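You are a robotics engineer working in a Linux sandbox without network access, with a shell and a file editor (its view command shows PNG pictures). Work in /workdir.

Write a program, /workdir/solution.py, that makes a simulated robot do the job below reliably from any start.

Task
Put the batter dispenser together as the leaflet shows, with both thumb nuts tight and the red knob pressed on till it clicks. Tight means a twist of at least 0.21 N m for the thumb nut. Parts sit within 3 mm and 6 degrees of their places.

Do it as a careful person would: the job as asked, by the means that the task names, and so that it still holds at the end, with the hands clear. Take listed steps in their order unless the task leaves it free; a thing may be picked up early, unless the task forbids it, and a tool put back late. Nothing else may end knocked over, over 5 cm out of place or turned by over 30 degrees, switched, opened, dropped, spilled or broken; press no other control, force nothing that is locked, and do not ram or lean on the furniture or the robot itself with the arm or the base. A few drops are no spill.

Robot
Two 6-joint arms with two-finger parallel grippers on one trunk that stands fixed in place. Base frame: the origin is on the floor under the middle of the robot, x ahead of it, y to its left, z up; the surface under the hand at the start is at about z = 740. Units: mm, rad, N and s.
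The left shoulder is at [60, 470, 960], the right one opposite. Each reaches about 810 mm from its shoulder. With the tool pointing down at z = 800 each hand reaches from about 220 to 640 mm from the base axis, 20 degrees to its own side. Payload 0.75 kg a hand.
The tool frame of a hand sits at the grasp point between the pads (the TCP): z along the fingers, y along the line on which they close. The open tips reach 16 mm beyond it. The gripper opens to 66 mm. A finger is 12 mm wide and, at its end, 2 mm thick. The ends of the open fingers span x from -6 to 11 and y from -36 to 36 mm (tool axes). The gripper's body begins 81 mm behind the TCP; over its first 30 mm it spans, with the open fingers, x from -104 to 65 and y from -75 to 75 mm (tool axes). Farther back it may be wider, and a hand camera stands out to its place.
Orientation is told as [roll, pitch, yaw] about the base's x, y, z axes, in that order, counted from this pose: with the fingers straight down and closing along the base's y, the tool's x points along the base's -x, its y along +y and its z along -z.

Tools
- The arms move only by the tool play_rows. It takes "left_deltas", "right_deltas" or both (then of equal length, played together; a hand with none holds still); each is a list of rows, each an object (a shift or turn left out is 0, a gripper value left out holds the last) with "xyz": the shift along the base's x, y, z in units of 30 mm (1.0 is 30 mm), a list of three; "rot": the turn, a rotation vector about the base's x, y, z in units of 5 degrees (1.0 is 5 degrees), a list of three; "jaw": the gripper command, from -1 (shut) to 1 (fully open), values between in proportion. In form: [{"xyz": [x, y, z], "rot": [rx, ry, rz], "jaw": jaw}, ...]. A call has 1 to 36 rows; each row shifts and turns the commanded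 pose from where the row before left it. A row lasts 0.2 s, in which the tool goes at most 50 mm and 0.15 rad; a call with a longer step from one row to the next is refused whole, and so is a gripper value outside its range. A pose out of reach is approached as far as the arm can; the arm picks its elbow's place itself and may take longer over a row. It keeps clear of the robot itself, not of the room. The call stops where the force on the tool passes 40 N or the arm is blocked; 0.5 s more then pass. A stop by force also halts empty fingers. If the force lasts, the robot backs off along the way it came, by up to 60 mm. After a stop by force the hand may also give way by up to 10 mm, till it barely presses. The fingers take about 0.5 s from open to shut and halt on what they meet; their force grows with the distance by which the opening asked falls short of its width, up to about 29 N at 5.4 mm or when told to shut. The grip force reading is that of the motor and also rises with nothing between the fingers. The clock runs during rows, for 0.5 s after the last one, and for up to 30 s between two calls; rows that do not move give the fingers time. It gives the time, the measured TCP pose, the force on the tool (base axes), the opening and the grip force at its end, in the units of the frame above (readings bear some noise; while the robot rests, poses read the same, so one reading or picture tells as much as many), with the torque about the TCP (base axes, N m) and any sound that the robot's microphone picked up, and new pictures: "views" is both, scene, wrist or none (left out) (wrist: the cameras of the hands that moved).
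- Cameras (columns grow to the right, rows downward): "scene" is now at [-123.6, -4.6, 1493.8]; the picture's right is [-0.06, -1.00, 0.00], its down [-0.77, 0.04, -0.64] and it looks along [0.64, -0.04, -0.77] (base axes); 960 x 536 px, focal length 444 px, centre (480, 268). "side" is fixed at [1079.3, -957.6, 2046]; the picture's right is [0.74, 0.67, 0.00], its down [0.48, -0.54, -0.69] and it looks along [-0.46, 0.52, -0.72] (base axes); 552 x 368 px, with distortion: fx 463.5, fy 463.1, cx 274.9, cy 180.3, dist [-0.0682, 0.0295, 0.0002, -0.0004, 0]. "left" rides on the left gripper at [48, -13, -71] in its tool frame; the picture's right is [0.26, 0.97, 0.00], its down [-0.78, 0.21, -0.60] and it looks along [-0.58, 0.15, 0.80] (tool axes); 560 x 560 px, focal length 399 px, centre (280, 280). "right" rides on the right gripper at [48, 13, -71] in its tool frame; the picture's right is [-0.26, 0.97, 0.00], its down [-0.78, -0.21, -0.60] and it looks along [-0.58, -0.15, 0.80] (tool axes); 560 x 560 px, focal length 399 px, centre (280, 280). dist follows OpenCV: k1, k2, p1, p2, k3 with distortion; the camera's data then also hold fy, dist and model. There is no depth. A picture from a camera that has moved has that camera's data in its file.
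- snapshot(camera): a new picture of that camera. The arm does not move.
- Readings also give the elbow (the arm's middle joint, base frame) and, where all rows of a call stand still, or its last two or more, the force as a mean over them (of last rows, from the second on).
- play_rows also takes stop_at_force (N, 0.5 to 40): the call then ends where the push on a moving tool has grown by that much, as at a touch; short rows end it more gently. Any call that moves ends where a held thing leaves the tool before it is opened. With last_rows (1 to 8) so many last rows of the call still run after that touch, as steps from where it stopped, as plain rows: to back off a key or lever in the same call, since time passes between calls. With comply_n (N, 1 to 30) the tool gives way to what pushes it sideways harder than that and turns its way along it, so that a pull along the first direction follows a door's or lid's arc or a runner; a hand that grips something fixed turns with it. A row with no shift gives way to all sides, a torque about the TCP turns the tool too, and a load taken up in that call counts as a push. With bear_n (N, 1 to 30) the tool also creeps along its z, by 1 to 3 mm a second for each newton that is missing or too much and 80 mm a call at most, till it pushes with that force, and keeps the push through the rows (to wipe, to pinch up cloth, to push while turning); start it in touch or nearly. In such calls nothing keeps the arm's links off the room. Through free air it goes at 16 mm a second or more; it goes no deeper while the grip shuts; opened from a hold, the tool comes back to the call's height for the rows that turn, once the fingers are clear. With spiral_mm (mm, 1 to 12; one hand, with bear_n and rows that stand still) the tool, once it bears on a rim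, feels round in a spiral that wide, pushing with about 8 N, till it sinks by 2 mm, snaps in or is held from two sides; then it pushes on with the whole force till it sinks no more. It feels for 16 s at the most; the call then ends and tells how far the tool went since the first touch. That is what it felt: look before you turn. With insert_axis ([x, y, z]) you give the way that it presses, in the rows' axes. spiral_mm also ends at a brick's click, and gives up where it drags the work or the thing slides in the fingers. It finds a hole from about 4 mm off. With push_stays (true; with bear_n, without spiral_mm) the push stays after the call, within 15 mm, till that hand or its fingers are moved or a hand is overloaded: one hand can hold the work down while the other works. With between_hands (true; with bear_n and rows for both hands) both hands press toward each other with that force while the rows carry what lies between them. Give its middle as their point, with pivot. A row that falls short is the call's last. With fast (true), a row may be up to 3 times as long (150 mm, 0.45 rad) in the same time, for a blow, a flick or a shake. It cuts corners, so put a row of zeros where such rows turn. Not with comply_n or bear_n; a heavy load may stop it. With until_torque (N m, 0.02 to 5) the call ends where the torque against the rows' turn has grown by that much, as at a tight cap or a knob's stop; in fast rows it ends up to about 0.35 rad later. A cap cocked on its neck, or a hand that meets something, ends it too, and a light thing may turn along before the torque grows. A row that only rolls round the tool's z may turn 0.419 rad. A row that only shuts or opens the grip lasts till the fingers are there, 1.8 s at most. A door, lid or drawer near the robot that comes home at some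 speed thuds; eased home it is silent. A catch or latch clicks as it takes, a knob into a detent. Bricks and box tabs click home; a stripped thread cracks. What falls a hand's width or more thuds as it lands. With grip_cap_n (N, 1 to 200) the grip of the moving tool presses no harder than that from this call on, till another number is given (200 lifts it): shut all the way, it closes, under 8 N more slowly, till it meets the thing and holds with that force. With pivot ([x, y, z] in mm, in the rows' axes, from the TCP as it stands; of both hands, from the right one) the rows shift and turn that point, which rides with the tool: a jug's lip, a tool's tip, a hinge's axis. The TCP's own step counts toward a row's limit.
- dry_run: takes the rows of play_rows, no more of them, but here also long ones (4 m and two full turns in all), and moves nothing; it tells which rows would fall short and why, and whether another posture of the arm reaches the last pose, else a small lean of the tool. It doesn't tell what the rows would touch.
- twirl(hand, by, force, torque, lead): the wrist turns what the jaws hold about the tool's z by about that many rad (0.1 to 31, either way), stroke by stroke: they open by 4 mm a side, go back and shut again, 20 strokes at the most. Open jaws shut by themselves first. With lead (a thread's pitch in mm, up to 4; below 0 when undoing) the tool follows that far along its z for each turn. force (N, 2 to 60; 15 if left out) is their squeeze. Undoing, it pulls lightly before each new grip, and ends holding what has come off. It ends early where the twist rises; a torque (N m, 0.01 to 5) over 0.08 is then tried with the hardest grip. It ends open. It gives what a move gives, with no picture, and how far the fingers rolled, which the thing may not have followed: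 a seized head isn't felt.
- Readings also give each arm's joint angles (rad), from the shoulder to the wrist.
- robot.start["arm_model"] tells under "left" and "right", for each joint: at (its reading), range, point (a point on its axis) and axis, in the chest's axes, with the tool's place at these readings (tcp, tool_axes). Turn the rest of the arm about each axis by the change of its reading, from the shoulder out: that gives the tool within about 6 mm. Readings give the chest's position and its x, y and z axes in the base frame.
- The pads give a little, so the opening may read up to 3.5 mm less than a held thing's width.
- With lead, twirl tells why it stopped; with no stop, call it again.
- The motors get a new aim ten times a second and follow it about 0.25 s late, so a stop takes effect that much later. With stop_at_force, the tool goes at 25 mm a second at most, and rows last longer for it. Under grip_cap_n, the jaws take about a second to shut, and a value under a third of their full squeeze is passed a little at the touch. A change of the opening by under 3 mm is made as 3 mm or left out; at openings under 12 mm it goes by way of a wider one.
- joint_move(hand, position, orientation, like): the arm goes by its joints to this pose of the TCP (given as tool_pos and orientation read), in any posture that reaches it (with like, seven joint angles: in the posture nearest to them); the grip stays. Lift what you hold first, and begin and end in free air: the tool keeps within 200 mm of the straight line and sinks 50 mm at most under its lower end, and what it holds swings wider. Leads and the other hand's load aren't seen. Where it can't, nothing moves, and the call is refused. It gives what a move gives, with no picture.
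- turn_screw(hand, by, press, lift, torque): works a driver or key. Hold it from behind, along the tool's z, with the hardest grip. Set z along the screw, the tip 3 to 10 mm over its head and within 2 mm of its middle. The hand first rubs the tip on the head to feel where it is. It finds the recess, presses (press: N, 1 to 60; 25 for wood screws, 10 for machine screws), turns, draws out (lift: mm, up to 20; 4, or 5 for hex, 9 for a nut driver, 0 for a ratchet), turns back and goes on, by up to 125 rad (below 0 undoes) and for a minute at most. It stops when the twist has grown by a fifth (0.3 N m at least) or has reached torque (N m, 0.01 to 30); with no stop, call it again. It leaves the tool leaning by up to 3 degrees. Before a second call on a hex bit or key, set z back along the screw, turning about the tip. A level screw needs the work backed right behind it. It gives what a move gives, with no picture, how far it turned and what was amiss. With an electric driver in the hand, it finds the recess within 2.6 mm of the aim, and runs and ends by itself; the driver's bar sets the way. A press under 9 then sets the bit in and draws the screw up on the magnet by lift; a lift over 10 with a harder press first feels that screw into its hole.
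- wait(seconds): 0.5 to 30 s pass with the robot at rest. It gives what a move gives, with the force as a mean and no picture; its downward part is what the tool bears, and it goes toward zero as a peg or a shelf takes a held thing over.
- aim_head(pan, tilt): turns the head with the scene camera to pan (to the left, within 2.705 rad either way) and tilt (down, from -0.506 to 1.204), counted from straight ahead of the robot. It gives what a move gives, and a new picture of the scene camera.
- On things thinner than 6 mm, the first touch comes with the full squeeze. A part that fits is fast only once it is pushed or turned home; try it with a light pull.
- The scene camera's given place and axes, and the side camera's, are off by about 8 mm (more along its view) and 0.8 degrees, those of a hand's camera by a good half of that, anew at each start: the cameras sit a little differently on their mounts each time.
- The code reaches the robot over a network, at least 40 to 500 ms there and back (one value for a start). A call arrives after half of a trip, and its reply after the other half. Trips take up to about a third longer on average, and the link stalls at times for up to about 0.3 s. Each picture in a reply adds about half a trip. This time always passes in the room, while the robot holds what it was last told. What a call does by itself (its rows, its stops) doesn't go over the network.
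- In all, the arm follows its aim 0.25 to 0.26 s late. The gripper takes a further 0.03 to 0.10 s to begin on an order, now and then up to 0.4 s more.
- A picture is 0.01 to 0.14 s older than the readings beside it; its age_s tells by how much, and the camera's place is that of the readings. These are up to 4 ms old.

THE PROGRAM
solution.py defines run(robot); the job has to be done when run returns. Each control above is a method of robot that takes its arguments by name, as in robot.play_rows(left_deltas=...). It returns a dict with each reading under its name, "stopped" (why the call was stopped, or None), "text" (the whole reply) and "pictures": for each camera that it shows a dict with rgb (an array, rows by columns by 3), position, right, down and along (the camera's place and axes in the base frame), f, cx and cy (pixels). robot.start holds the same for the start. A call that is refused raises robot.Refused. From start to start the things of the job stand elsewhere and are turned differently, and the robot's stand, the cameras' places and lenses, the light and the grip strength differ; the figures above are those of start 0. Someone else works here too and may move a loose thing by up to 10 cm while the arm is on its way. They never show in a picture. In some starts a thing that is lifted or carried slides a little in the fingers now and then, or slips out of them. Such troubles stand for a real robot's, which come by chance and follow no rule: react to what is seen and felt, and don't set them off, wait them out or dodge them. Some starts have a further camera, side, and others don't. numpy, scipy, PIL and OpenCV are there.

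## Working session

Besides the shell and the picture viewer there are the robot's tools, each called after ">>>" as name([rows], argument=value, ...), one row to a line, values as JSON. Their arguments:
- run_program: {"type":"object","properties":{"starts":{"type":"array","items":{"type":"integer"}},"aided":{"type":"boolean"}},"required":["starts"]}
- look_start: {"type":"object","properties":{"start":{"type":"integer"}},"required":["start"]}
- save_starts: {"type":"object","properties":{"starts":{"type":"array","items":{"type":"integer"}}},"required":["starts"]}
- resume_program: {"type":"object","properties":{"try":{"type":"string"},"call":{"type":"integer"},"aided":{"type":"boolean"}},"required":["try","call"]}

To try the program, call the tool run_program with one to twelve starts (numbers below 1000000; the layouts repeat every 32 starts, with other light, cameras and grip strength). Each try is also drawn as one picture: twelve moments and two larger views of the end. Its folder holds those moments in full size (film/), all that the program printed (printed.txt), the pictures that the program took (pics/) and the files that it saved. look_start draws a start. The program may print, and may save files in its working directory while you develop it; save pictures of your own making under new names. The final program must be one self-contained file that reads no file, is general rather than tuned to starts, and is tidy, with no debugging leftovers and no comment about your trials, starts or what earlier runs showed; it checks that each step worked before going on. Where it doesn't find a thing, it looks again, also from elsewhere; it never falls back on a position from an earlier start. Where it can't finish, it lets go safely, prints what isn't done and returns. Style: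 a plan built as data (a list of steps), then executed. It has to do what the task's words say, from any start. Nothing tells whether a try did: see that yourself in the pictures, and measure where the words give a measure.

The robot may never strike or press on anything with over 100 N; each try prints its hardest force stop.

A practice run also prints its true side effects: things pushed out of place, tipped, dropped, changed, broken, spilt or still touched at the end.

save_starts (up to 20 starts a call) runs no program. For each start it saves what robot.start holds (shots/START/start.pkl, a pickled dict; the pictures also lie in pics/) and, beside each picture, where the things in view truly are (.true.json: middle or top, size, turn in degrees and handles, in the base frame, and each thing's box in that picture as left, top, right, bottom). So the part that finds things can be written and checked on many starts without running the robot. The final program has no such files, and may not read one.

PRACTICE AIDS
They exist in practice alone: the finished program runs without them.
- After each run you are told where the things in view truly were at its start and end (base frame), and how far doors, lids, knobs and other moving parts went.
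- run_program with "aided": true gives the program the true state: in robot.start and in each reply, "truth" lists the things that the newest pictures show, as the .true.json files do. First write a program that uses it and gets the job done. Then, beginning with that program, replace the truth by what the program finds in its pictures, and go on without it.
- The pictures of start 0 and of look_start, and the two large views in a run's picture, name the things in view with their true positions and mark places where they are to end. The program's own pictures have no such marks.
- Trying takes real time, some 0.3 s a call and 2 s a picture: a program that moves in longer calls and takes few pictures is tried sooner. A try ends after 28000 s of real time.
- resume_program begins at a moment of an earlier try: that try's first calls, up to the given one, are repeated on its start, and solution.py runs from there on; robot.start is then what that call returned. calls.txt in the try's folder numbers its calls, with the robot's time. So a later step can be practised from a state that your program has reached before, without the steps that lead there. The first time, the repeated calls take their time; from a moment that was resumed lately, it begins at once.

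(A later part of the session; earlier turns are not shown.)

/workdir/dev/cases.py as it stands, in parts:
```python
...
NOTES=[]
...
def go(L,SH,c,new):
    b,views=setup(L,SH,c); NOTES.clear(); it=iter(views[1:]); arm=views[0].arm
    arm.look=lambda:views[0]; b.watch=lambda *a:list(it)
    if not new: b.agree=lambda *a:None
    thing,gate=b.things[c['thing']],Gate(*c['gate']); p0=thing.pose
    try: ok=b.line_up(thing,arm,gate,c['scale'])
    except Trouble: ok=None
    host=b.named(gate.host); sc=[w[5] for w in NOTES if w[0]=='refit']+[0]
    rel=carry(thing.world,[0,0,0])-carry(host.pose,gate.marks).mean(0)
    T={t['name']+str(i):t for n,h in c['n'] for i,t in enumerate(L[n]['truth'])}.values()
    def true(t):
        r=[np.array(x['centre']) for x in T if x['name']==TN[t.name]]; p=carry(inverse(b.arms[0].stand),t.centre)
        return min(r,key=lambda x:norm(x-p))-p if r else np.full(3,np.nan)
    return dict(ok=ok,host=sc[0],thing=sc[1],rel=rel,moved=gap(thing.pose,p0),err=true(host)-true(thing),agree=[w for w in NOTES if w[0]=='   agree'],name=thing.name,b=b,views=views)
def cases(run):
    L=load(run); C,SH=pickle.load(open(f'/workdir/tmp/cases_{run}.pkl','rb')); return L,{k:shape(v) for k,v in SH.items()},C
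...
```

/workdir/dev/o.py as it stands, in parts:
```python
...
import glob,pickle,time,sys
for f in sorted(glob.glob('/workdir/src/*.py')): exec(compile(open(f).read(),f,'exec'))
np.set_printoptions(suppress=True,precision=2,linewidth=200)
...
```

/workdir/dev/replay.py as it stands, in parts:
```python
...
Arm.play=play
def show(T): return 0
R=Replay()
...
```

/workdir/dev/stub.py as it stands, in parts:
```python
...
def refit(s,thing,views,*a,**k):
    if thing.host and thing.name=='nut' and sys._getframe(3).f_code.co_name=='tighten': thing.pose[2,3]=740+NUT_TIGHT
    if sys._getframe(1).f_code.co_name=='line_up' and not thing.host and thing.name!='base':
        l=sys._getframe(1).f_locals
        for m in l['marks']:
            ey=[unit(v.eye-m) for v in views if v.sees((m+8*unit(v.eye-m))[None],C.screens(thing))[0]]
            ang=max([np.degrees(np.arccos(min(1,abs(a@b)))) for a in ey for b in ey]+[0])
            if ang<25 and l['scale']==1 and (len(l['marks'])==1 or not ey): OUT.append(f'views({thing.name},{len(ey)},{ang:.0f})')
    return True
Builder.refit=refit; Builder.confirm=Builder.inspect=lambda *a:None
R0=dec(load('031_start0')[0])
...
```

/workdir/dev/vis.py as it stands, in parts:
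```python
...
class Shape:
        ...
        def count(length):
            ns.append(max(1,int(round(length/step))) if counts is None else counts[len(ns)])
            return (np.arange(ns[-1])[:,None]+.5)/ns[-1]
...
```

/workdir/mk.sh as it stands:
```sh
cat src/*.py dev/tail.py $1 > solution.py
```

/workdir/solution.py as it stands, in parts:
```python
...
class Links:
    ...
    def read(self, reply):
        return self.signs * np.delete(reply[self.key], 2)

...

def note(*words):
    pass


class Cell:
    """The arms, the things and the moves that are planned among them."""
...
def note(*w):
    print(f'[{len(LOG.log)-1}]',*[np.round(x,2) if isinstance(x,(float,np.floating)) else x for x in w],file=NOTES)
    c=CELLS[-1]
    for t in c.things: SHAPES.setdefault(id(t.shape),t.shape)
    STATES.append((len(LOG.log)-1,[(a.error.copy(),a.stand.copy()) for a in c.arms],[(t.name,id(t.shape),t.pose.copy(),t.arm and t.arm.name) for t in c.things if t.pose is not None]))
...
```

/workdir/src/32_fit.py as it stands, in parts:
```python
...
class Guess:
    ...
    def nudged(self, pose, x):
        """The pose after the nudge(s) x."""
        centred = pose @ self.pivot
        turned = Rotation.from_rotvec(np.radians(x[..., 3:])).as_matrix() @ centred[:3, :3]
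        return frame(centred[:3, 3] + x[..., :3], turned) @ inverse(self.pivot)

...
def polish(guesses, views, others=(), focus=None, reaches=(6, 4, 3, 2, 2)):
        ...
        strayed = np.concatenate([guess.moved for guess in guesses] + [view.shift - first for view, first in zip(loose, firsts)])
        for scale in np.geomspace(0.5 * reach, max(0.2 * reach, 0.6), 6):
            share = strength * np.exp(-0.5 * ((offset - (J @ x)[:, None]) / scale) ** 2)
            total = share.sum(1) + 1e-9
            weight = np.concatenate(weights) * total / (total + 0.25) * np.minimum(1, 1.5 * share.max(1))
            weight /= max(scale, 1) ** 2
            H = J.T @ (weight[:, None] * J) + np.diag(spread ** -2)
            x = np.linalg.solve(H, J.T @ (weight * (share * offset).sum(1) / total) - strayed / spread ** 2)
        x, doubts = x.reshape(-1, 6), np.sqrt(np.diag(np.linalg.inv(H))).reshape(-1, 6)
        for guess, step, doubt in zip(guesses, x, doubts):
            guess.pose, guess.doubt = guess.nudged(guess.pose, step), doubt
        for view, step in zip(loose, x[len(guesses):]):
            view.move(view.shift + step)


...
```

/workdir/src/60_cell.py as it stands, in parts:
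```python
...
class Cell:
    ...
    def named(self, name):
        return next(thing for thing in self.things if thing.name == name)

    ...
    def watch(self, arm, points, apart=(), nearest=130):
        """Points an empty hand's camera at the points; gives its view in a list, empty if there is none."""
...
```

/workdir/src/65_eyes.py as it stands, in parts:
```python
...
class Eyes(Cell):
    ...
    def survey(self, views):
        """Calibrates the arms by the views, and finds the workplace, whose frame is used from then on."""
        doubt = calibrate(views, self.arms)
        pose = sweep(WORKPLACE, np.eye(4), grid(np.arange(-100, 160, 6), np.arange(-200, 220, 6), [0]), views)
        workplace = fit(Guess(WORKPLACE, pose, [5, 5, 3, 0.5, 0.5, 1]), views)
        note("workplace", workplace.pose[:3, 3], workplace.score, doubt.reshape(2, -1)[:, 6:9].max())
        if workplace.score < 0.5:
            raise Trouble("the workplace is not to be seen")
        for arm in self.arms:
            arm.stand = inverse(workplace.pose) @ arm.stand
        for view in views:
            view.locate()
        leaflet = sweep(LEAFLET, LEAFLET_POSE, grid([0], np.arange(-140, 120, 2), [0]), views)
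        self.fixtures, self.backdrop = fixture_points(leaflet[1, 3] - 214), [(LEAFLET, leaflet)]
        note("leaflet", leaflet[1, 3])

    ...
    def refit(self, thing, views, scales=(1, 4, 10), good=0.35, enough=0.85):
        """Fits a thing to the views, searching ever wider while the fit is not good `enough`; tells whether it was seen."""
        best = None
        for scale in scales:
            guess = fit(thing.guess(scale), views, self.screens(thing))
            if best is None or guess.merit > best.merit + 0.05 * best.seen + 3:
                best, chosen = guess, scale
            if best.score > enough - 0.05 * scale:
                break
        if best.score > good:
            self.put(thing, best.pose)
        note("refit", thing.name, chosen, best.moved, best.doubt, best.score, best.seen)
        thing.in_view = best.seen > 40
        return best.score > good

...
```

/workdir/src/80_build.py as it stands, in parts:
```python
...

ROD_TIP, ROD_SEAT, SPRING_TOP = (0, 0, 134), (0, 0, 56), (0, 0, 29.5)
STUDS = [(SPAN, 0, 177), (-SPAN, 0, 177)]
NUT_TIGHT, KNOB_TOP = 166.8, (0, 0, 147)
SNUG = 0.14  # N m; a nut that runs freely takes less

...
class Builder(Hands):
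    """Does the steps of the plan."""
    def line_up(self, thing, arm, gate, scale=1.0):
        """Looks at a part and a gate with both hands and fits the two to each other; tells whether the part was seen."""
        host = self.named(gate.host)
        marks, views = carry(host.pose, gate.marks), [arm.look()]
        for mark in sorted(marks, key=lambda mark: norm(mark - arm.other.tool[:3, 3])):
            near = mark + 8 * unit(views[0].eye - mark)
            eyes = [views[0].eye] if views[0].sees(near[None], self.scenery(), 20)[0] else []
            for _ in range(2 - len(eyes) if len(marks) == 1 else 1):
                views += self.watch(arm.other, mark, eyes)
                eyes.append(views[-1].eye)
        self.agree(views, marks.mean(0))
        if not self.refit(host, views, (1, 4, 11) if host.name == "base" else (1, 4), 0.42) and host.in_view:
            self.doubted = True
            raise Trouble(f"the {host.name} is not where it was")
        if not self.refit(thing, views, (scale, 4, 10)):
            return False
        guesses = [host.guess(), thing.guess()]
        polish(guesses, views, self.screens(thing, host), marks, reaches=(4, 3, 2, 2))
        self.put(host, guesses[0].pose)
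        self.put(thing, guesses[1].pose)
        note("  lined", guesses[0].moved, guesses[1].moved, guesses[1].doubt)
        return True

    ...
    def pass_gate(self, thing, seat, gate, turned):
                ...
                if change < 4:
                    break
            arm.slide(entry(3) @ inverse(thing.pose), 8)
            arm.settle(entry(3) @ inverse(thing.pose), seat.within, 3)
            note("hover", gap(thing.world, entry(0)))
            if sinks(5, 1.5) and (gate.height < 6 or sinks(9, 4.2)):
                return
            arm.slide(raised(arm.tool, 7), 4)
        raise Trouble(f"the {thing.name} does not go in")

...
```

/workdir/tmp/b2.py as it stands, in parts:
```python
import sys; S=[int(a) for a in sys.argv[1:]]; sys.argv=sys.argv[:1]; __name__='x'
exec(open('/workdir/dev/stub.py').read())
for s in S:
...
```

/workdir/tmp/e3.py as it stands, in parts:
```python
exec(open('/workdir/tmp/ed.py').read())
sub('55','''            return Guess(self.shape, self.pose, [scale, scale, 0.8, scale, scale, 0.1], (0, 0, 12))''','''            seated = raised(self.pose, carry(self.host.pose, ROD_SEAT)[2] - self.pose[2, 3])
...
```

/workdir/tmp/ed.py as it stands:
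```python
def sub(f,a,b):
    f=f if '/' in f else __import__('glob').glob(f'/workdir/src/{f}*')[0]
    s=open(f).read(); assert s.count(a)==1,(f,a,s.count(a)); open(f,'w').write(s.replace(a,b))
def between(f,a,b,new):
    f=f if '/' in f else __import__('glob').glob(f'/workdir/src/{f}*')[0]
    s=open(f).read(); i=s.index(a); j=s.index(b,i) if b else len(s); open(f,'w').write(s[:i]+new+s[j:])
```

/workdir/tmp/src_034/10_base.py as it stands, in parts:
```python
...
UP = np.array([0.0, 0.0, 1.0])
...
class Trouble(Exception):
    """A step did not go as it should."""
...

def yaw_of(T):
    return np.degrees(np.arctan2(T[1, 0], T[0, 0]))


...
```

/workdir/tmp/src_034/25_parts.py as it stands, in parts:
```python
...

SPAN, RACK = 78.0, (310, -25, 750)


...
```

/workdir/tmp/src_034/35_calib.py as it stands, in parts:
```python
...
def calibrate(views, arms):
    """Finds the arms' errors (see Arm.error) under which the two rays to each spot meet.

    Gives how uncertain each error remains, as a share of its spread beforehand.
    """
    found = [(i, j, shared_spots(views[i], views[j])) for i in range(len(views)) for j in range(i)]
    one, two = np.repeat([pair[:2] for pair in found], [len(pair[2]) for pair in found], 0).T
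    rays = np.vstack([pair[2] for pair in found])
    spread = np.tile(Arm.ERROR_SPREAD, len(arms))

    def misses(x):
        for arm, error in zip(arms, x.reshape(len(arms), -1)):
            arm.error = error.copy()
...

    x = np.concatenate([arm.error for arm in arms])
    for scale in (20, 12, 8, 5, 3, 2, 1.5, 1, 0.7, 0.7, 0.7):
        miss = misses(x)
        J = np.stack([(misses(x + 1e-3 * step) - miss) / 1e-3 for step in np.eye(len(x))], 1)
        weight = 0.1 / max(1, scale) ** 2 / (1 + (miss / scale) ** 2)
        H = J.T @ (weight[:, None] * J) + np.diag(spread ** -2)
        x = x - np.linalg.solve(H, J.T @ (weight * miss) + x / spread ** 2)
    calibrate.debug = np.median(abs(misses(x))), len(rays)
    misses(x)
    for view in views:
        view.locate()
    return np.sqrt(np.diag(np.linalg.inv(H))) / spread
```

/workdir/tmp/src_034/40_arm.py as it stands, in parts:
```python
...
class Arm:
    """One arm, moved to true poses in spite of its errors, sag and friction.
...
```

```bash
cd /workdir; cat /tmp/bash_jobs.1000/2524421bbab4/stdout; ls /tmp/bash_jobs.1000/2524421bbab4/; ps aux | grep -c "cases.py\|lineups.py"; pgrep -af "cases.py|lineups.py" | cut -c1-150; grep -h "^034" tmp/lu?.txt; wc -l tmp/c?.txt
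```

```text
pid
stderr
stdout
waiter
3
034_start78 57 1177 1178
034_start37 43 907 908
034_start40 42 883 884
034_start45 39 841 842
034_start47 39 847 848
034_start38 51 1136 1137
034_start68 44 949 950
034_start41 39 917 918
034_start42 44 911 912
034_start89 41 867 868
  36 tmp/c1.txt
  36 tmp/c2.txt
  72 total
```

```bash
cd /workdir; cat src/20_shape.py src/50_room.py; python3 -c "import pyflakes" ; python3 -c "import pycodestyle"; which ruff black flake8
```

```text
# ---------------------------------------------------------------- shapes

class Shape:
    """A rigid thing made of boxes and turned profiles, with its foot at z = 0."""

    def __init__(self, colour=None):
        self.colour = colour
        self.lines, self.circles, self.cones, self.boxes = [], [], [], []
        self.skin = np.zeros((0, 3))

    def loop(self, x, y, z, half_x, half_y):
        """Draws a level rectangle."""
        corners = [(x + a * half_x, y + b * half_y, z) for a, b in [(-1, -1), (1, -1), (1, 1), (-1, 1)]]
        self.lines += list(zip(corners, corners[1:] + corners[:1]))
        return self

    def circle(self, x, y, z, radius):
        """Draws a level circle."""
        self.circles.append((x, y, z, radius, 0, 1, 0, -1))
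        return self

    def box(self, x, y, z0, z1, half_x, half_y, foot=True):
        self.loop(x, y, z1, half_x, half_y)
        if foot:
            self.loop(x, y, z0, half_x, half_y)
            self.lines += [(corner, corner[:2] + (z1,)) for corner, _ in self.lines[-4:]]
        low, high = np.array([x - half_x, y - half_y, z0]), np.array([x + half_x, y + half_y, z1])
        self.boxes.append((low, high))
        points = grid(*[np.linspace(a, b, int((b - a) / 4) + 2) for a, b in zip(low, high)])
        self.skin = np.vstack([self.skin, points[((points == low) | (points == high)).any(1)]])
        return self

    def lathe(self, profile, x=0, y=0, hidden=()):
        """Adds a turned profile of (radius, height) points; the `hidden` ones show no crease."""
        profile = np.array(profile, float)
        normals = unit(np.diff(profile, axis=0))[:, ::-1] * [1, -1]
        for i, (radius, z) in enumerate(profile):
            before, after = normals[max(i - 1, 0)], normals[min(i, len(normals) - 1)]
            if radius == 0 or i in hidden:
                continue
            if 0 < i < len(normals) and before @ after > 0.85:
                self.circles.append((x, y, z, radius, *before, *after))
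            else:
                self.circle(x, y, z, radius)
        for a, b in zip(profile, profile[1:]):
            self.cones.append((x, y, *a, *b))
            for radius, z in np.linspace(a, b, int(norm(b - a) / 4) + 2):
                angle = np.linspace(0, 2 * np.pi, int(radius * 1.5) + 4, endpoint=False)
                ring = np.c_[x + radius * np.cos(angle), y + radius * np.sin(angle), z + 0 * angle]
                self.skin = np.vstack([self.skin, ring])
        return self

    def plus(self, other, offset):
        """A new shape: this one and the other, shifted by `offset`."""
        both, (dx, dy, dz) = Shape(self.colour), offset
        both.lines = self.lines + [np.add(line, offset) for line in other.lines]
        both.boxes = self.boxes + [np.add(box, offset) for box in other.boxes]
        both.circles = self.circles + [(x + dx, y + dy, z + dz, *rest) for x, y, z, *rest in other.circles]
        both.cones = self.cones + [np.add(cone, (dx, dy, 0, dz, 0, dz)) for cone in other.cones]
        both.skin = np.vstack([self.skin, other.skin + offset])
        return both

    @cached_property
    def middle(self):
        return (self.skin.min(0) + self.skin.max(0)) / 2

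    @cached_property
    def radius(self):
        return norm(self.skin - self.middle, axis=1).max()

    @cached_property
    def corners(self):
        """A thinned-out skin."""
        return self.skin[np.unique(np.round(self.skin / 9), axis=0, return_index=True)[1]]

    @cached_property
    def length(self):
        """About how long its edges are in all."""
        return (sum(norm(np.subtract(a, b)) for a, b in self.lines) + sum(6.3 * c[3] for c in self.circles)
                + sum(2 * abs(c[5] - c[3]) for c in self.cones))

    def outline(self, eye, step):
        """Points on the edges that can be seen from `eye`, and the edges' directions there."""
        lines = list(self.lines)
        for x, y, r0, z0, r1, z1 in self.cones:
            if z0 != z1:
                reach = (r0 + (r1 - r0) * (eye[2] - z0) / (z1 - z0)) / (np.hypot(eye[0] - x, eye[1] - y) + 1e-6)
                for side in (-1, 1) if abs(reach) < 1 else ():
                    angle = np.arctan2(eye[1] - y, eye[0] - x) + side * np.arccos(reach)
                    c, s = np.cos(angle), np.sin(angle)
                    lines.append([(x + r0 * c, y + r0 * s, z0), (x + r1 * c, y + r1 * s, z1)])
        points, ways = [], []
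        for a, b in np.array(lines, float).reshape(-1, 2, 3):
            n = max(1, round(norm(b - a) / step))
            points.append(a + (np.arange(n)[:, None] + 0.5) / n * (b - a))
            ways.append(np.tile(unit(b - a), (n, 1)))
        for x, y, z, radius, r0, z0, r1, z1 in self.circles:
            angle = np.linspace(0, 2 * np.pi, max(8, round(2 * np.pi * radius / step)), endpoint=False)
            out = np.c_[np.cos(angle), np.sin(angle), 0 * angle]
            ring = (x, y, z) + radius * out
            across, above = ((eye - ring) * out).sum(1), eye[2] - z
            rim = (across * r0 + above * z0) * (across * r1 + above * z1) < 0
            points.append(ring[rim])
            ways.append(np.cross(UP, out[rim]))
        points, ways = np.vstack(points), np.vstack(ways)
        seen = ~self.hides(points, eye) & (norm(np.cross(ways, unit(eye - points)), axis=1) > 0.2)
        return points[seen], ways[seen]

    def hides(self, points, eye):
        """Which of the points this shape hides from `eye`."""
        far = norm(eye - points, axis=1)
        way = (eye - points) / far[:, None]
        hit = np.zeros(len(points), bool)
        with np.errstate(all="ignore"):
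            for low, high in self.boxes:
                a, b = (low + 0.1 - points) / way, (high - 0.1 - points) / way
                enter, leave = np.minimum(a, b).max(1), np.maximum(a, b).min(1)
                hit |= (leave > enter) & (leave > 0) & (enter < far)
            for x, y, r0, z0, r1, z1 in self.cones:
                flat = points[:, :2] - (x, y)
                if z0 == z1:
                    t = (z0 - points[:, 2]) / way[:, 2]
                    radius = norm(flat + t[:, None] * way[:, :2], axis=1)
                    hit |= (t > 0.5) & (t < far) & ((radius - r0) * (radius - r1) < 0)
                    continue
                slope = (r1 - r0) / (z1 - z0)
                radius = r0 + slope * (points[:, 2] - z0)
                a = (way[:, :2] ** 2).sum(1) - (slope * way[:, 2]) ** 2
                b = (flat * way[:, :2]).sum(1) - radius * slope * way[:, 2]
                root = np.sqrt(b * b - a * ((flat ** 2).sum(1) - radius ** 2))
                for t in ((root - b) / a, (-root - b) / a):
                    z = points[:, 2] + t * way[:, 2]
                    hit |= (t > 0.5) & (t < far) & ((z - z0) * (z - z1) < 0)
        return hit

# ---------------------------------------------------------------- keeping clear of things

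LEVERS = np.array([550, 550, 400, 250, 250, 120])
GUARD = 14  # the robot itself keeps its arms about this far apart
ROAMING = np.array([[-1.9, -0.7, 0.55, -1.6, 0.4, -2.7], [1.9, 1.1, 2.35, 1.6, 2.0, 2.7]])
RETREATS = [(40, 0), (20, 50), (90, 0), (60, 60), (150, 0), (0, 110), (120, 100)]


def hand_balls(opening):
    """The hand as balls (x, y, z, radius) in the tool's frame."""
    finger = [(1, 1, 14.5, 1.5), (6.5, 1, 14.5, 1.5), (0.5, 2, 9, 2.5), (8, 2, 9, 2.5), (0, 3, 2, 3.5), (9.5, 3, 2, 3.5)]
    for z, radius in [(-7, 5.5), (-18, 8), (-31, 11), (-46, 14), (-65, 17)]:
        finger += [(x, radius * 0.95, z, radius) for x in (0.06 * z, 10 - 0.13 * z)]
    finger = np.array(finger, float) + [0, opening / 2, 0, 0]
    rail = grid([-18, 18], np.linspace(-58, 58, 5), [-98], [24])
    back = grid([-52, -82], [-8, 8], [-112], [28])
    camera = grid([48], [-13, 13], [-82], [22])
    wrist = [(-50, 0, -135, 32), (0, -25, -135, 38), (0, 25, -135, 38), (0, 0, -170, 42), (0, 0, -200, 42)]
    return np.vstack([finger, finger * [1, -1, 1, 1], rail, back, camera, wrist])


def arm_balls(arm, q, opening, held=None):
    """Centres and radii of the balls that fill an arm, and the thing in its hand, at joint readings q."""
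    tool, elbow, wrist, _ = arm.links.chain(q + np.radians(arm.error[:6]))
    balls = hand_balls(opening)
    if held is not None:
        balls = np.vstack([balls, np.insert(carry(held[1], held[0].corners), 3, 2, 1)])
    share = np.linspace(0, 0.85, 7)[:, None]
    fore = elbow[..., None, :] * (1 - share) + wrist[..., None, :] * share
    centres = np.concatenate([carry(tool, balls[:, :3]), fore], -2)
    return carry(arm.root, centres), np.r_[balls[:, 3], [40] * 7]


class Clutter:
    """Everything that an arm must not touch."""

    def __init__(self, points, other_arm):
        self.tree, self.other_arm = cKDTree(points), other_arm

    def gaps(self, arm, q, opening, held=None):
        """The arm's least gaps (mm, up to 30) to the things and to the other arm, for each row of joint readings."""
        if len(q) > 200:
            return np.concatenate([self.gaps(arm, part, opening, held) for part in np.array_split(q, len(q) // 100)])
        centres, radii = arm_balls(arm, q, opening, held)
        near = np.full((2,) + centres.shape[:-1], np.inf)
        near[0] = np.minimum(self.tree.query(centres, distance_upper_bound=75)[0], centres[..., 2] - TABLE)
        if self.other_arm is not None:
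            others, sizes = self.other_arm
            close = cKDTree(others).query(centres, distance_upper_bound=135)[0] < 135
            near[1, close] = (norm(centres[close][:, None] - others, axis=2) - sizes - GUARD * (sizes > 20)).min(1)
        return np.minimum(np.moveaxis((near - radii).min(-1), 0, -1), 30)

    def clearance(self, arm, q, opening, held=None):
        return self.gaps(arm, q, opening, held).min(-1)

    def route(self, arm, goal, opening, held, rng):
        """Joint waypoints that take the arm to `goal`, well clear of everything; None if there are none.

        A tree of free moves is grown from either end until the two meet.
        """
        roots = np.array([arm.q, goal])
        ends, at_ends = arm.place(roots), self.gaps(arm, roots, opening, held)
        anchors = np.vstack([roots, arm.joints(arm.rest)])

        def reach(a, b, widening):
            """How far the arm is free from a toward b."""
            q = np.linspace(a, b, int(norm((b - a) * LEVERS) / 10) + 3)
            away = norm(arm.place(q)[:, None, :3, 3] - ends[:, :3, 3], axis=2)
            needed = np.minimum(16, (at_ends - 1.5 + widening * away[..., None]).min(1))
            tight = (self.gaps(arm, q, opening, held) < needed).any(1)
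            return q[max(tight.argmax() - 2, 0)] if tight.any() else b

        def grow(tree, toward, widening):
            branch = min(tree, key=lambda way: norm((way[-1] - toward) * LEVERS) + 30 * len(way))
            end = reach(branch[-1], toward, widening)
            if end is toward or norm((end - branch[-1]) * LEVERS) > 15:
                tree.append(branch + [end])
                return tree[-1]
            return None

        trees = [[[root]] for root in roots]
        aims = [(0, goal)] + [(k, arm.joints(raised(ends[k], up) @ frame([0, 0, -back]))) for up, back in RETREATS for k in (0, 1)]
        for attempt in range(500):
            widening = 0.25 if attempt < 80 else 0.08 if attempt < 200 else 0
            if attempt < len(aims):
                k, aim = aims[attempt]
            else:
                k, aim = attempt % 2, rng.dirichlet([0.5, 0.5, 0.4]) @ anchors + rng.normal([0, -0.2, 0.1, 0, 0, 0], 0.25)
                aim = np.clip(aim, *ROAMING)
            one = arm.links.room(aim) > -0.04 and grow(trees[k], aim, widening)
            two = one and grow(trees[1 - k], one[-1], widening)
            if two and two[-1] is one[-1]:
                way = (one + two[-2::-1])[::1 - 2 * k]
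                kept = [0]
                while kept[-1] < len(way) - 1:
                    kept.append(next(j for j in range(len(way) - 1, kept[-1], -1)
                                     if j == kept[-1] + 1 or reach(way[kept[-1]], way[j], widening) is way[j]))
                return [way[i] for i in kept[1:]]
        return NoneTraceback (most recent call last):
  File "<string>", line 1, in <module>
    import pyflakes
ModuleNotFoundError: No module named 'pyflakes'
Traceback (most recent call last):
  File "<string>", line 1, in <module>
    import pycodestyle
ModuleNotFoundError: No module named 'pycodestyle'
which: no ruff in (/usr/local/sbin:/usr/local/bin:/usr/sbin:/usr/bin:/sbin:/bin)
which: no black in (/usr/local/sbin:/usr/local/bin:/usr/sbin:/usr/bin:/sbin:/bin)
which: no flake8 in (/usr/local/sbin:/usr/local/bin:/usr/sbin:/usr/bin:/sbin:/bin)
```

```bash
cd /workdir; cat > final.py <<'E'
"""Builds the tidy single file from src/: python3 final.py [out]"""
import ast,glob,re,sys
s='\n\n\n'.join(open(f).read().strip('\n') for f in sorted(glob.glob('/workdir/src/*.py')))+'\n'
s=s.replace('def note(*words):\n    pass\n\n\n','')
s=re.sub(r'^ *note\(.*\)\n','',s,flags=re.M)
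s=re.sub(r'\n{4,}','\n\n\n',s)
tree=ast.parse(s)
assert not re.search(r'\bnote\(|debug|\bshow\(|open\(',s)
names=[n.id for n in ast.walk(tree) if isinstance(n,ast.Name) and isinstance(n.ctx,ast.Load)]+[n.attr for n in ast.walk(tree) if isinstance(n,ast.Attribute) and isinstance(n.ctx,ast.Load)]
for f in ast.walk(tree):
    if isinstance(f,ast.FunctionDef):
        st={n.id for n in ast.walk(f) if isinstance(n,ast.Name) and isinstance(n.ctx,ast.Store)}|{a.arg for a in f.args.args}
        ld={n.id for n in ast.walk(f) if isinstance(n,ast.Name) and isinstance(n.ctx,ast.Load)}
        if st-ld-{'_','self'}: print('unused in',f.name,st-ld-{'_','self'})
        if f.name not in names and not f.name.startswith('__') and f.name!='run': print('never called',f.name)
for n in tree.body:
    for t in getattr(n,'targets',[]):
        for x in ast.walk(t):
            if isinstance(x,ast.Name) and x.id not in names: print('unused global',x.id)
    if isinstance(n,(ast.Import,ast.ImportFrom)):
        for a in n.names:
            if (a.asname or a.name) not in names: print('unused import',a.name)
for a in {n.attr for n in ast.walk(tree) if isinstance(n,ast.Attribute) and isinstance(n.ctx,ast.Store)}-set(names): print('attribute never read',a)
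print(s.count('\n'),'lines; longest',max(map(len,s.split('\n'))),'; over 125:',sum(len(l)>125 for l in s.split('\n')))
open(sys.argv[1] if len(sys.argv)>1 else '/workdir/solution.py','w').write(s)
E
sleep 500; wc -l tmp/c?.txt
```

```text
  193 tmp/c1.txt
  201 tmp/c2.txt
  394 total
```

```bash
cd /workdir; cat /tmp/bash_jobs.1000/2524421bbab4/stdout | cut -c1-190
```

```text
cup     | 32 | xy 0.80 1.66 3.7 z 0.43 1.9 host 0.75 0.56 thing 0.71 0.48 | xy 0.67 1.27 1.6 z 0.31 1.4 host 0.79 0.66 thing 0.75 0.55
post    | 71 | xy 1.27 2.94 3.8 z 0.86 3.3 host 0.75 0.58 thing 0.73 0.54 | xy 0.90 2.09 3.7 z 0.68 2.5 host 0.78 0.64 thing 0.73 0.55
funnel  | 31 | xy 1.02 1.83 1.9 z 0.56 1.9 host 0.68 0.54 thing 0.67 0.52 | xy 0.86 1.62 1.8 z 0.47 1.6 host 0.70 0.54 thing 0.68 0.58
rod     | 34 | xy 1.41 2.22 3.0 z 0.50 2.5 host 0.62 0.40 thing 0.64 0.00 | xy 1.28 2.13 2.7 z 0.19 1.2 host 0.70 0.57 thing 0.69 0.57
spring  | 35 | xy 0.71 1.92 2.6 z 1.17 3.3 host 0.65 0.33 thing 0.55 0.00 | xy 0.75 1.61 1.9 z 0.85 3.1 host 0.70 0.62 thing 0.57 0.39
ring    | 47 | xy 0.80 1.82 5.0 z 0.84 7.0 host 0.63 0.33 thing 0.67 0.00 | xy 0.63 1.03 1.9 z 0.50 4.4 host 0.67 0.56 thing 0.74 0.60
bar     | 51 | xy 1.17 2.86 4.4 z 0.61 5.3 host 0.59 0.39 thing 0.75 0.00 | xy 0.78 1.88 3.0 z 0.32 1.4 host 0.69 0.47 thing 0.79 0.52
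nut     | 105 | xy 1.36 2.91 5.3 z 0.34 2.9 host 0.68 0.36 thing 0.64 0.00 | xy 1.39 2.86 5.1 z 0.30 1.4 host 0.74 0.55 thing 0.69 0.40
knob    | 33 | xy 1.11 1.99 2.4 z 0.67 2.5 host 0.53 0.00 thing 0.67 0.00 | xy 0.76 1.76 2.8 z 0.82 8.1 host 0.54 0.00 thing 0.70 0.00
start37 512 sits nut base host 0.67>0.63 thing 0.69>0.66 [-1.   1.1 -0.2] [ 0.8  2.2 -0.3] 0.24/16 0.34/49 0.67/111
start37 892 sits knob rod host 0.54>0.52 thing 0.69>0.69 [-1.3  1.9  0.3] [-1.3  2.5  0.8] 0.67/23
start37 895 sits knob rod host 0.00>0.00 thing 0.65>0.65 [ 1.8 -0.1  0.1] [ 1.8 -0.1  0.1] 0.00/0
start38 266 pass post base host 0.74>0.79 thing 0.54>0.72 [ 2.9 -0.1  1.1] [ 3.2 -0.3  1.6] 0.78/63 0.80/276 0.73/238
start38 281 sits post base host 0.77>0.79 thing 0.67>0.72 [ 2.2  0.3 -1.6] [ 2.6  0.1 -0.7] 0.78/63 0.74/230 0.78/209
start38 450 pass rod base host 0.60>0.72 thing 0.52>0.72 [ 2.  -0.7 -0.9] [ 2.7 -0.3 -0.8] 0.72/73 0.66/167 0.72/127
start38 599 pass bar base host 0.64>0.73 thing 0.71>0.71 [2.4 0.2 1.1] [2.3 0.6 1.3] 0.73/42 0.68/98 0.60/56
start38 635 pass nut base host 0.53>0.78 thing 0.52>0.61 [2.7 0.2 0.4] [2.4 0.3 0.5] 0.73/108 0.77/82
start38 643 sits nut base host 0.66>0.78 thing 0.50>0.60 [ 3.8 -0.6  0.8] [ 3.5 -0.4  0.7] 0.73/95 0.77/68 0.65/50
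start38 650 sits nut base host 0.66>0.77 thing 0.65>0.68 [3.4 0.5 0.5] [3.4 0.8 0.5] 0.74/110 0.72/53 0.69/70
start38 722 sits nut base host 0.68>0.79 thing 0.69>0.80 [ 2.9  0.2 -0.1] [ 2.7  0.  -0.1] 0.68/43 0.74/53 0.71/107
start38 1097 sits knob rod host 0.42>0.41 thing 0.00>0.00 [0.4 1.  1.3] [0.2 0.8 1.9] 0.68/36
start38 1125 sits knob rod host 0.42>0.39 thing 0.86>0.00 [ 0.6 -1.3  1.2] [ 0.3 -1.6  8.1] 0.73/46
start40 866 sits knob rod host 0.48>0.37 thing 0.65>0.77 [ 0.7 -1.6  0.5] [-0.3 -0.6  0.4] 0.64/37 0.58/77
start40 871 sits knob rod host 0.21>0.00 thing 0.81>0.81 [ 0.6 -2.3  2.5] [-1.3 -2.5  3.4] 0.68/54
start41 121 pass post base host 0.72>0.76 thing 0.72>0.66 [-1.8  2.7  0.6] [-1.7  2.7  0.9] 0.00/0 0.79/256 0.69/173
start41 134 sits post base host 0.74>0.74 thing 0.72>0.72 [-1.5  2.1  0.1] [-1.5  2.   0.2] 0.00/0 0.66/168 0.77/249
start41 142 sits post base host 0.77>0.78 thing 0.82>0.83 [-1.   2.7 -0.2] [-1.   2.7 -0.3] 0.00/0 0.77/247 0.76/196
start41 405 pass nut base host 0.59>0.61 thing 0.56>0.54 [-1.5  2.6 -0.2] [-1.3  2.6 -0.3] 0.59/24 0.66/65
start41 412 sits nut base host 0.48>0.63 thing 0.52>0.57 [-0.7  2.8  0.6] [-1.6  4.   1.4] 0.39/28 0.63/52 0.63/102
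start41 420 sits nut base host 0.51>0.72 thing 0.54>0.66 [-0.9  2.7  0.3] [-0.6  3.1  0.4] 0.17/2 0.56/41 0.70/52
start41 543 sits nut base host 0.64>0.68 thing 0.66>0.70 [-1.1  2.7  0.3] [-1.1  2.7  0.3] 0.00/3 0.67/58 0.62/51
start41 687 sits nut base host 0.62>0.71 thing 0.71>0.79 [-1.1  3.3  0.6] [-1.1  3.2  0.6] 0.08/1 0.69/74 0.62/43
start41 714 sits nut base host 0.63>0.73 thing 0.56>0.62 [-1.5 -2.4 -0.7] [-1.5 -2.3 -0.6] 0.68/84 0.68/57 0.67/118
start41 902 sits knob rod host 0.00>0.00 thing 0.82>0.82 [ 0.2 -0.3  1.4] [ 0.2 -0.3  1.4] 0.45/35
start42 429 pass nut base host 0.62>0.59 thing 0.55>0.61 [-1.   2.7  0.6] [-0.9  2.8  0.8] 0.51/29 0.74/81
start42 694 pass nut base host 0.68>0.77 thing 0.54>0.56 [-0.3 -1.1 -0.3] [-0.  -2.4 -0.6] 0.73/73 0.77/177
start45 241 pass rod base host 0.63>0.70 thing 0.61>0.66 [ 1.3  2.7 -0.4] [ 0.9  2.2 -0. ] 0.55/40 0.68/60 0.67/182
start45 506 sits nut base host 0.66>0.71 thing 0.76>0.79 [-2.2 -1.6 -0.1] [-2.1 -1.6  0. ] 0.53/14 0.67/121 0.63/53
start45 609 pass nut base host 0.60>0.64 thing 0.56>0.58 [ 3.8 -2.2 -0.2] [ 2.6 -1.7  0.1] 0.50/24 0.65/123
start45 618 sits nut base host 0.66>0.71 thing 0.54>0.64 [ 2.3 -2.3 -0. ] [ 2.2 -2.3  0.1] 0.54/24 0.67/72 0.71/82
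start45 827 sits knob rod host 0.00>0.00 thing 0.81>0.81 [-0.3  0.4  0.6] [-0.3  0.4  0.6] 0.53/20
start47 830 sits knob rod host 0.41>0.40 thing 0.66>0.66 [-1.  -0.1  0.5] [-0.5  0.4  1.3] 0.65/43
start47 833 sits knob rod host 0.00>0.00 thing 0.83>0.83 [-0.4 -0.5  1.2] [-0.3 -0.1  1.8] 0.60/37
start68 139 pass post base host 0.73>0.64 thing 0.74>0.64 [-0.4  3.2  0.7] [ 0.6  3.6 -0.4] 0.00/0 0.63/126 0.63/126
start68 152 sits post base host 0.68>0.71 thing 0.74>0.66 [-0.7  2.4  1.3] [-0.7  2.4  1.4] 0.26/8 0.68/106 0.69/108
start68 399 pass bar rod host 0.59>0.62 thing 0.70>0.78 [ 0.8  2.5 -1.6] [0.8 2.9 0.1] 0.65/34 0.62/130 0.69/120
start68 455 sits nut base host 0.50>0.72 thing 0.62>0.59 [ 1.8  2.3 -0.3] [ 0.7  2.5 -0.3] 0.59/26 0.65/55 0.70/45
start68 934 sits knob rod host 0.35>0.35 thing 0.71>0.71 [-1.6 -1.1  0.4] [-0.7  0.3  1.3] 0.66/38
start68 937 sits knob rod host 0.00>0.00 thing 0.83>0.83 [-1.1 -0.2  0.7] [-1.   1.   1.9] 0.58/36
start78 543 pass bar rod host 0.39>0.47 thing 0.00>0.52 [ 2.   1.4 -1.7] [ 1.5 -2.1  0.1] 0.39/30 0.60/100 0.60/114
start78 881 sits nut base host 0.57>0.60 thing 0.61>0.63 [ 0.4 -2.7 -0.2] [ 0.4 -2.8 -0.1] 0.15/5 0.57/80 0.57/60
start78 980 sits nut base host 0.56>0.55 thing 0.53>0.57 [-0.  -5.3 -1. ] [-0.5 -5.   0.1] 0.00/6 0.45/80 0.47/55
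start89 853 sits knob rod host 0.00>0.00 thing 0.82>0.82 [ 0.3 -0.6  2.2] [-0.1 -1.4  2.4] 0.60/31
```

```bash
cd /workdir; cat > tmp/e4.py <<'E'
exec(open('/workdir/tmp/ed.py').read())
sub('80','''        host = self.named(gate.host)
        marks, views''','''        base, host = self.named("base"), self.named(gate.host)
        marks, views''')
sub('80','''                views += self.watch(arm.other, mark, eyes)
''','''                views += self.watch(arm.other, mark, eyes) or self.watch(arm.other, mark + 15 * UP, eyes)
''')
between('80','        if not self.refit(host, views, (1, 4, 11)','        if not self.refit(thing, views, (scale','''        if not self.refit(base, views, (1, 4, 11), 0.42) and base.in_view:
            self.doubted = True
            raise Trouble("the base is not where it was")
        if host is not base:
            self.refit(host, views, (1, 4), 0.42)
''')
sub('80','''        raise Trouble(f"the {thing.name} does not go in")''','''        self.doubted = True
        raise Trouble(f"the {thing.name} does not go in")''')
sub('80','''ROD_TIP, ROD_SEAT, SPRING_TOP = (0, 0, 134), (0, 0, 56), (0, 0, 29.5)
STUDS = [(SPAN, 0, 177), (-SPAN, 0, 177)]
NUT_TIGHT, KNOB_TOP = 166.8, (0, 0, 147)
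''','')
sub('25','''SPAN, RACK = 78.0, (310, -25, 750)
''','''RACK = (310, -25, 750)  # where the bar is kept
SPAN = 78.0  # from the base's middle to a post
STUDS, ROD_SEAT = [(SPAN, 0, 177), (-SPAN, 0, 177)], (0, 0, 56)  # in the base's frame
NUT_TIGHT = 166.8  # the height in that frame of a nut that lies on the bar
ROD_TIP, KNOB_TOP = (0, 0, 134), (0, 0, 147)  # in the rod's frame
SPRING_TOP = (0, 0, 29.5)
''')
sub('65','''                best, chosen = guess, scale''','''                best = guess''')
sub('65','thing.name, chosen, best.moved','thing.name, best.spread[0], best.moved')
sub('65','doubt = calibrate(views, self.arms)','calibrate(views, self.arms)')
sub('65',', doubt.reshape(2, -1)[:, 6:9].max())',')')
sub('35','''    """Finds the arms' errors (see Arm.error) under which the two rays to each spot meet.

    Gives how uncertain each error remains, as a share of its spread beforehand.
    """''','''    """Finds the arms' errors (see Arm.error) under which the two rays to each spot meet."""''')
sub('35','    calibrate.debug = np.median(abs(misses(x))), len(rays)\n','')
sub('35','    return np.sqrt(np.diag(np.linalg.inv(H))) / spread\n','')
sub('/workdir/dev/stub.py','Builder.confirm=Builder.inspect=','Builder.confirm=Builder.agree=Builder.inspect=')
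sub('/workdir/dev/stub.py',"thing.name!='base':","thing.name not in('base','rod'):")
sub('/workdir/dev/cases.py',"sc=[w[5] for w in NOTES if w[0]=='refit']+[0]","sc=([w[5] for w in NOTES if w[0]=='refit']+[0]*(ok is None))[-2:]")
E
python3 tmp/e4.py; python3 final.py tmp/final_try.py; grep -n "\.doubt" src/*.py | grep -v "40_arm" ; (python3 dev/stub.py 14 16 & python3 dev/stub.py 17 20; wait) 2>&1 | cut -c1-400
```

```text
never called yaw_of
2012 lines; longest 137 ; over 125: 12
src/32_fit.py:16:        self.spread = self.doubt = np.array(spread, float)
src/32_fit.py:126:            guess.pose, guess.doubt = guess.nudged(guess.pose, step), doubt
src/60_cell.py:14:        self.fixtures, self.backdrop, self.doubted = unseen_points(), [], False
src/65_eyes.py:148:        note("refit", thing.name, best.spread[0], best.moved, best.doubt, best.score, best.seen)
src/80_build.py:48:            self.doubted = True
src/80_build.py:58:        note("  lined", guesses[0].moved, guesses[1].moved, guesses[1].doubt)
src/80_build.py:64:        if self.doubted and not self.refit(base, self.look_round(base.centre, 230), (2, 6, 14), 0.5):
src/80_build.py:66:        for rod in (thing for thing in self.things if self.doubted and thing.name == "rod" and thing.host):
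src/80_build.py:68:        self.doubted = False
src/80_build.py:160:        self.doubted = True
src/80_build.py:204:            self.doubted = True
src/80_build.py:246:            self.doubted = True
src/80_build.py:286:                self.doubted = True
Traceback (most recent call last):
  File "/workdir/dev/stub.py", line 70, in <module>
    try: action(c,*args)
         ~~~~~~^^^^^^^^^
  File "/workdir/src/80_build.py", line 282, in tighten
    self.refit(nut, [arm.look()], (1, 2), 0.45, 0.6)
    ~~~~~~~~~~^^^^^^^^^^^^^^^^^^^^^^^^^^^^^^^^^^^^^^
  File "/workdir/dev/stub.py", line 38, in refit
    if thing.host and thing.name=='nut' and sys._getframe(3).f_code.co_name=='tighten': thing.pose[2,3]=740+NUT_TIGHT
                                            ~~~~~~~~~~~~~^^^
ValueError: call stack is not deep enough
Traceback (most recent call last):
  File "/workdir/dev/stub.py", line 70, in <module>
    try: action(c,*args)
         ~~~~~~^^^^^^^^^
  File "/workdir/src/80_build.py", line 282, in tighten
    self.refit(nut, [arm.look()], (1, 2), 0.45, 0.6)
    ~~~~~~~~~~^^^^^^^^^^^^^^^^^^^^^^^^^^^^^^^^^^^^^^
  File "/workdir/dev/stub.py", line 38, in refit
    if thing.host and thing.name=='nut' and sys._getframe(3).f_code.co_name=='tighten': thing.pose[2,3]=740+NUT_TIGHT
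                                            ~~~~~~~~~~~~~^^^
ValueError: call stack is not deep enough
```

```bash
cd /workdir; cat > tmp/e5.py <<'E'
exec(open('/workdir/tmp/ed.py').read())
sub('/workdir/dev/stub.py',"sys._getframe(3).f_code.co_name=='tighten'","sys._getframe(1).f_code.co_name=='line_up' and sys._getframe(3).f_code.co_name=='tighten'")
sub('32','self.spread = self.doubt = np.array','self.spread = np.array')
between('32','        x, doubts = x.reshape','        for view, step in zip(loose','''        x = x.reshape(-1, 6)
        for guess, step in zip(guesses, x):
            guess.pose = guess.nudged(guess.pose, step)
''')
sub('65',' best.doubt,','')
sub('80',', guesses[1].doubt)',')')
Y='''def yaw_of(T):
    return np.degrees(np.arctan2(T[1, 0], T[0, 0]))
'''
sub('10',Y+'\n\n','')
for f in('o','tail'): sub(f'/workdir/dev/{f}.py','def show(T)',Y+'def show(T)')
E
python3 tmp/e5.py; python3 final.py tmp/final_try.py; (python3 dev/stub.py 14 16 & python3 dev/stub.py 17 20; wait) 2>&1 | cut -c1-400
```

```text
2008 lines; longest 137 ; over 125: 12
17 | 68s | post:linf | RELAY post 3 t0 | stroke6
14 | 87s | RELAY spring 4 t0 | RELAY ring 9 t0 | post:linf | RELAY post 3 t0 | rod:r6 | ring:l5 | bar:l8
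20 | 72s | cup:l6 | nut:l9
16 | 65s | bar:l7 | nut:r9
```

```bash
cd /workdir; sh mk.sh; python3 -c "import ast;ast.parse(open('solution.py').read())"; rm -rf tmp/src_035; cp -r src tmp/src_035; df -h . | tail -1
```

```text
/dev/vda        252G  4.7G   77G   6% /
```

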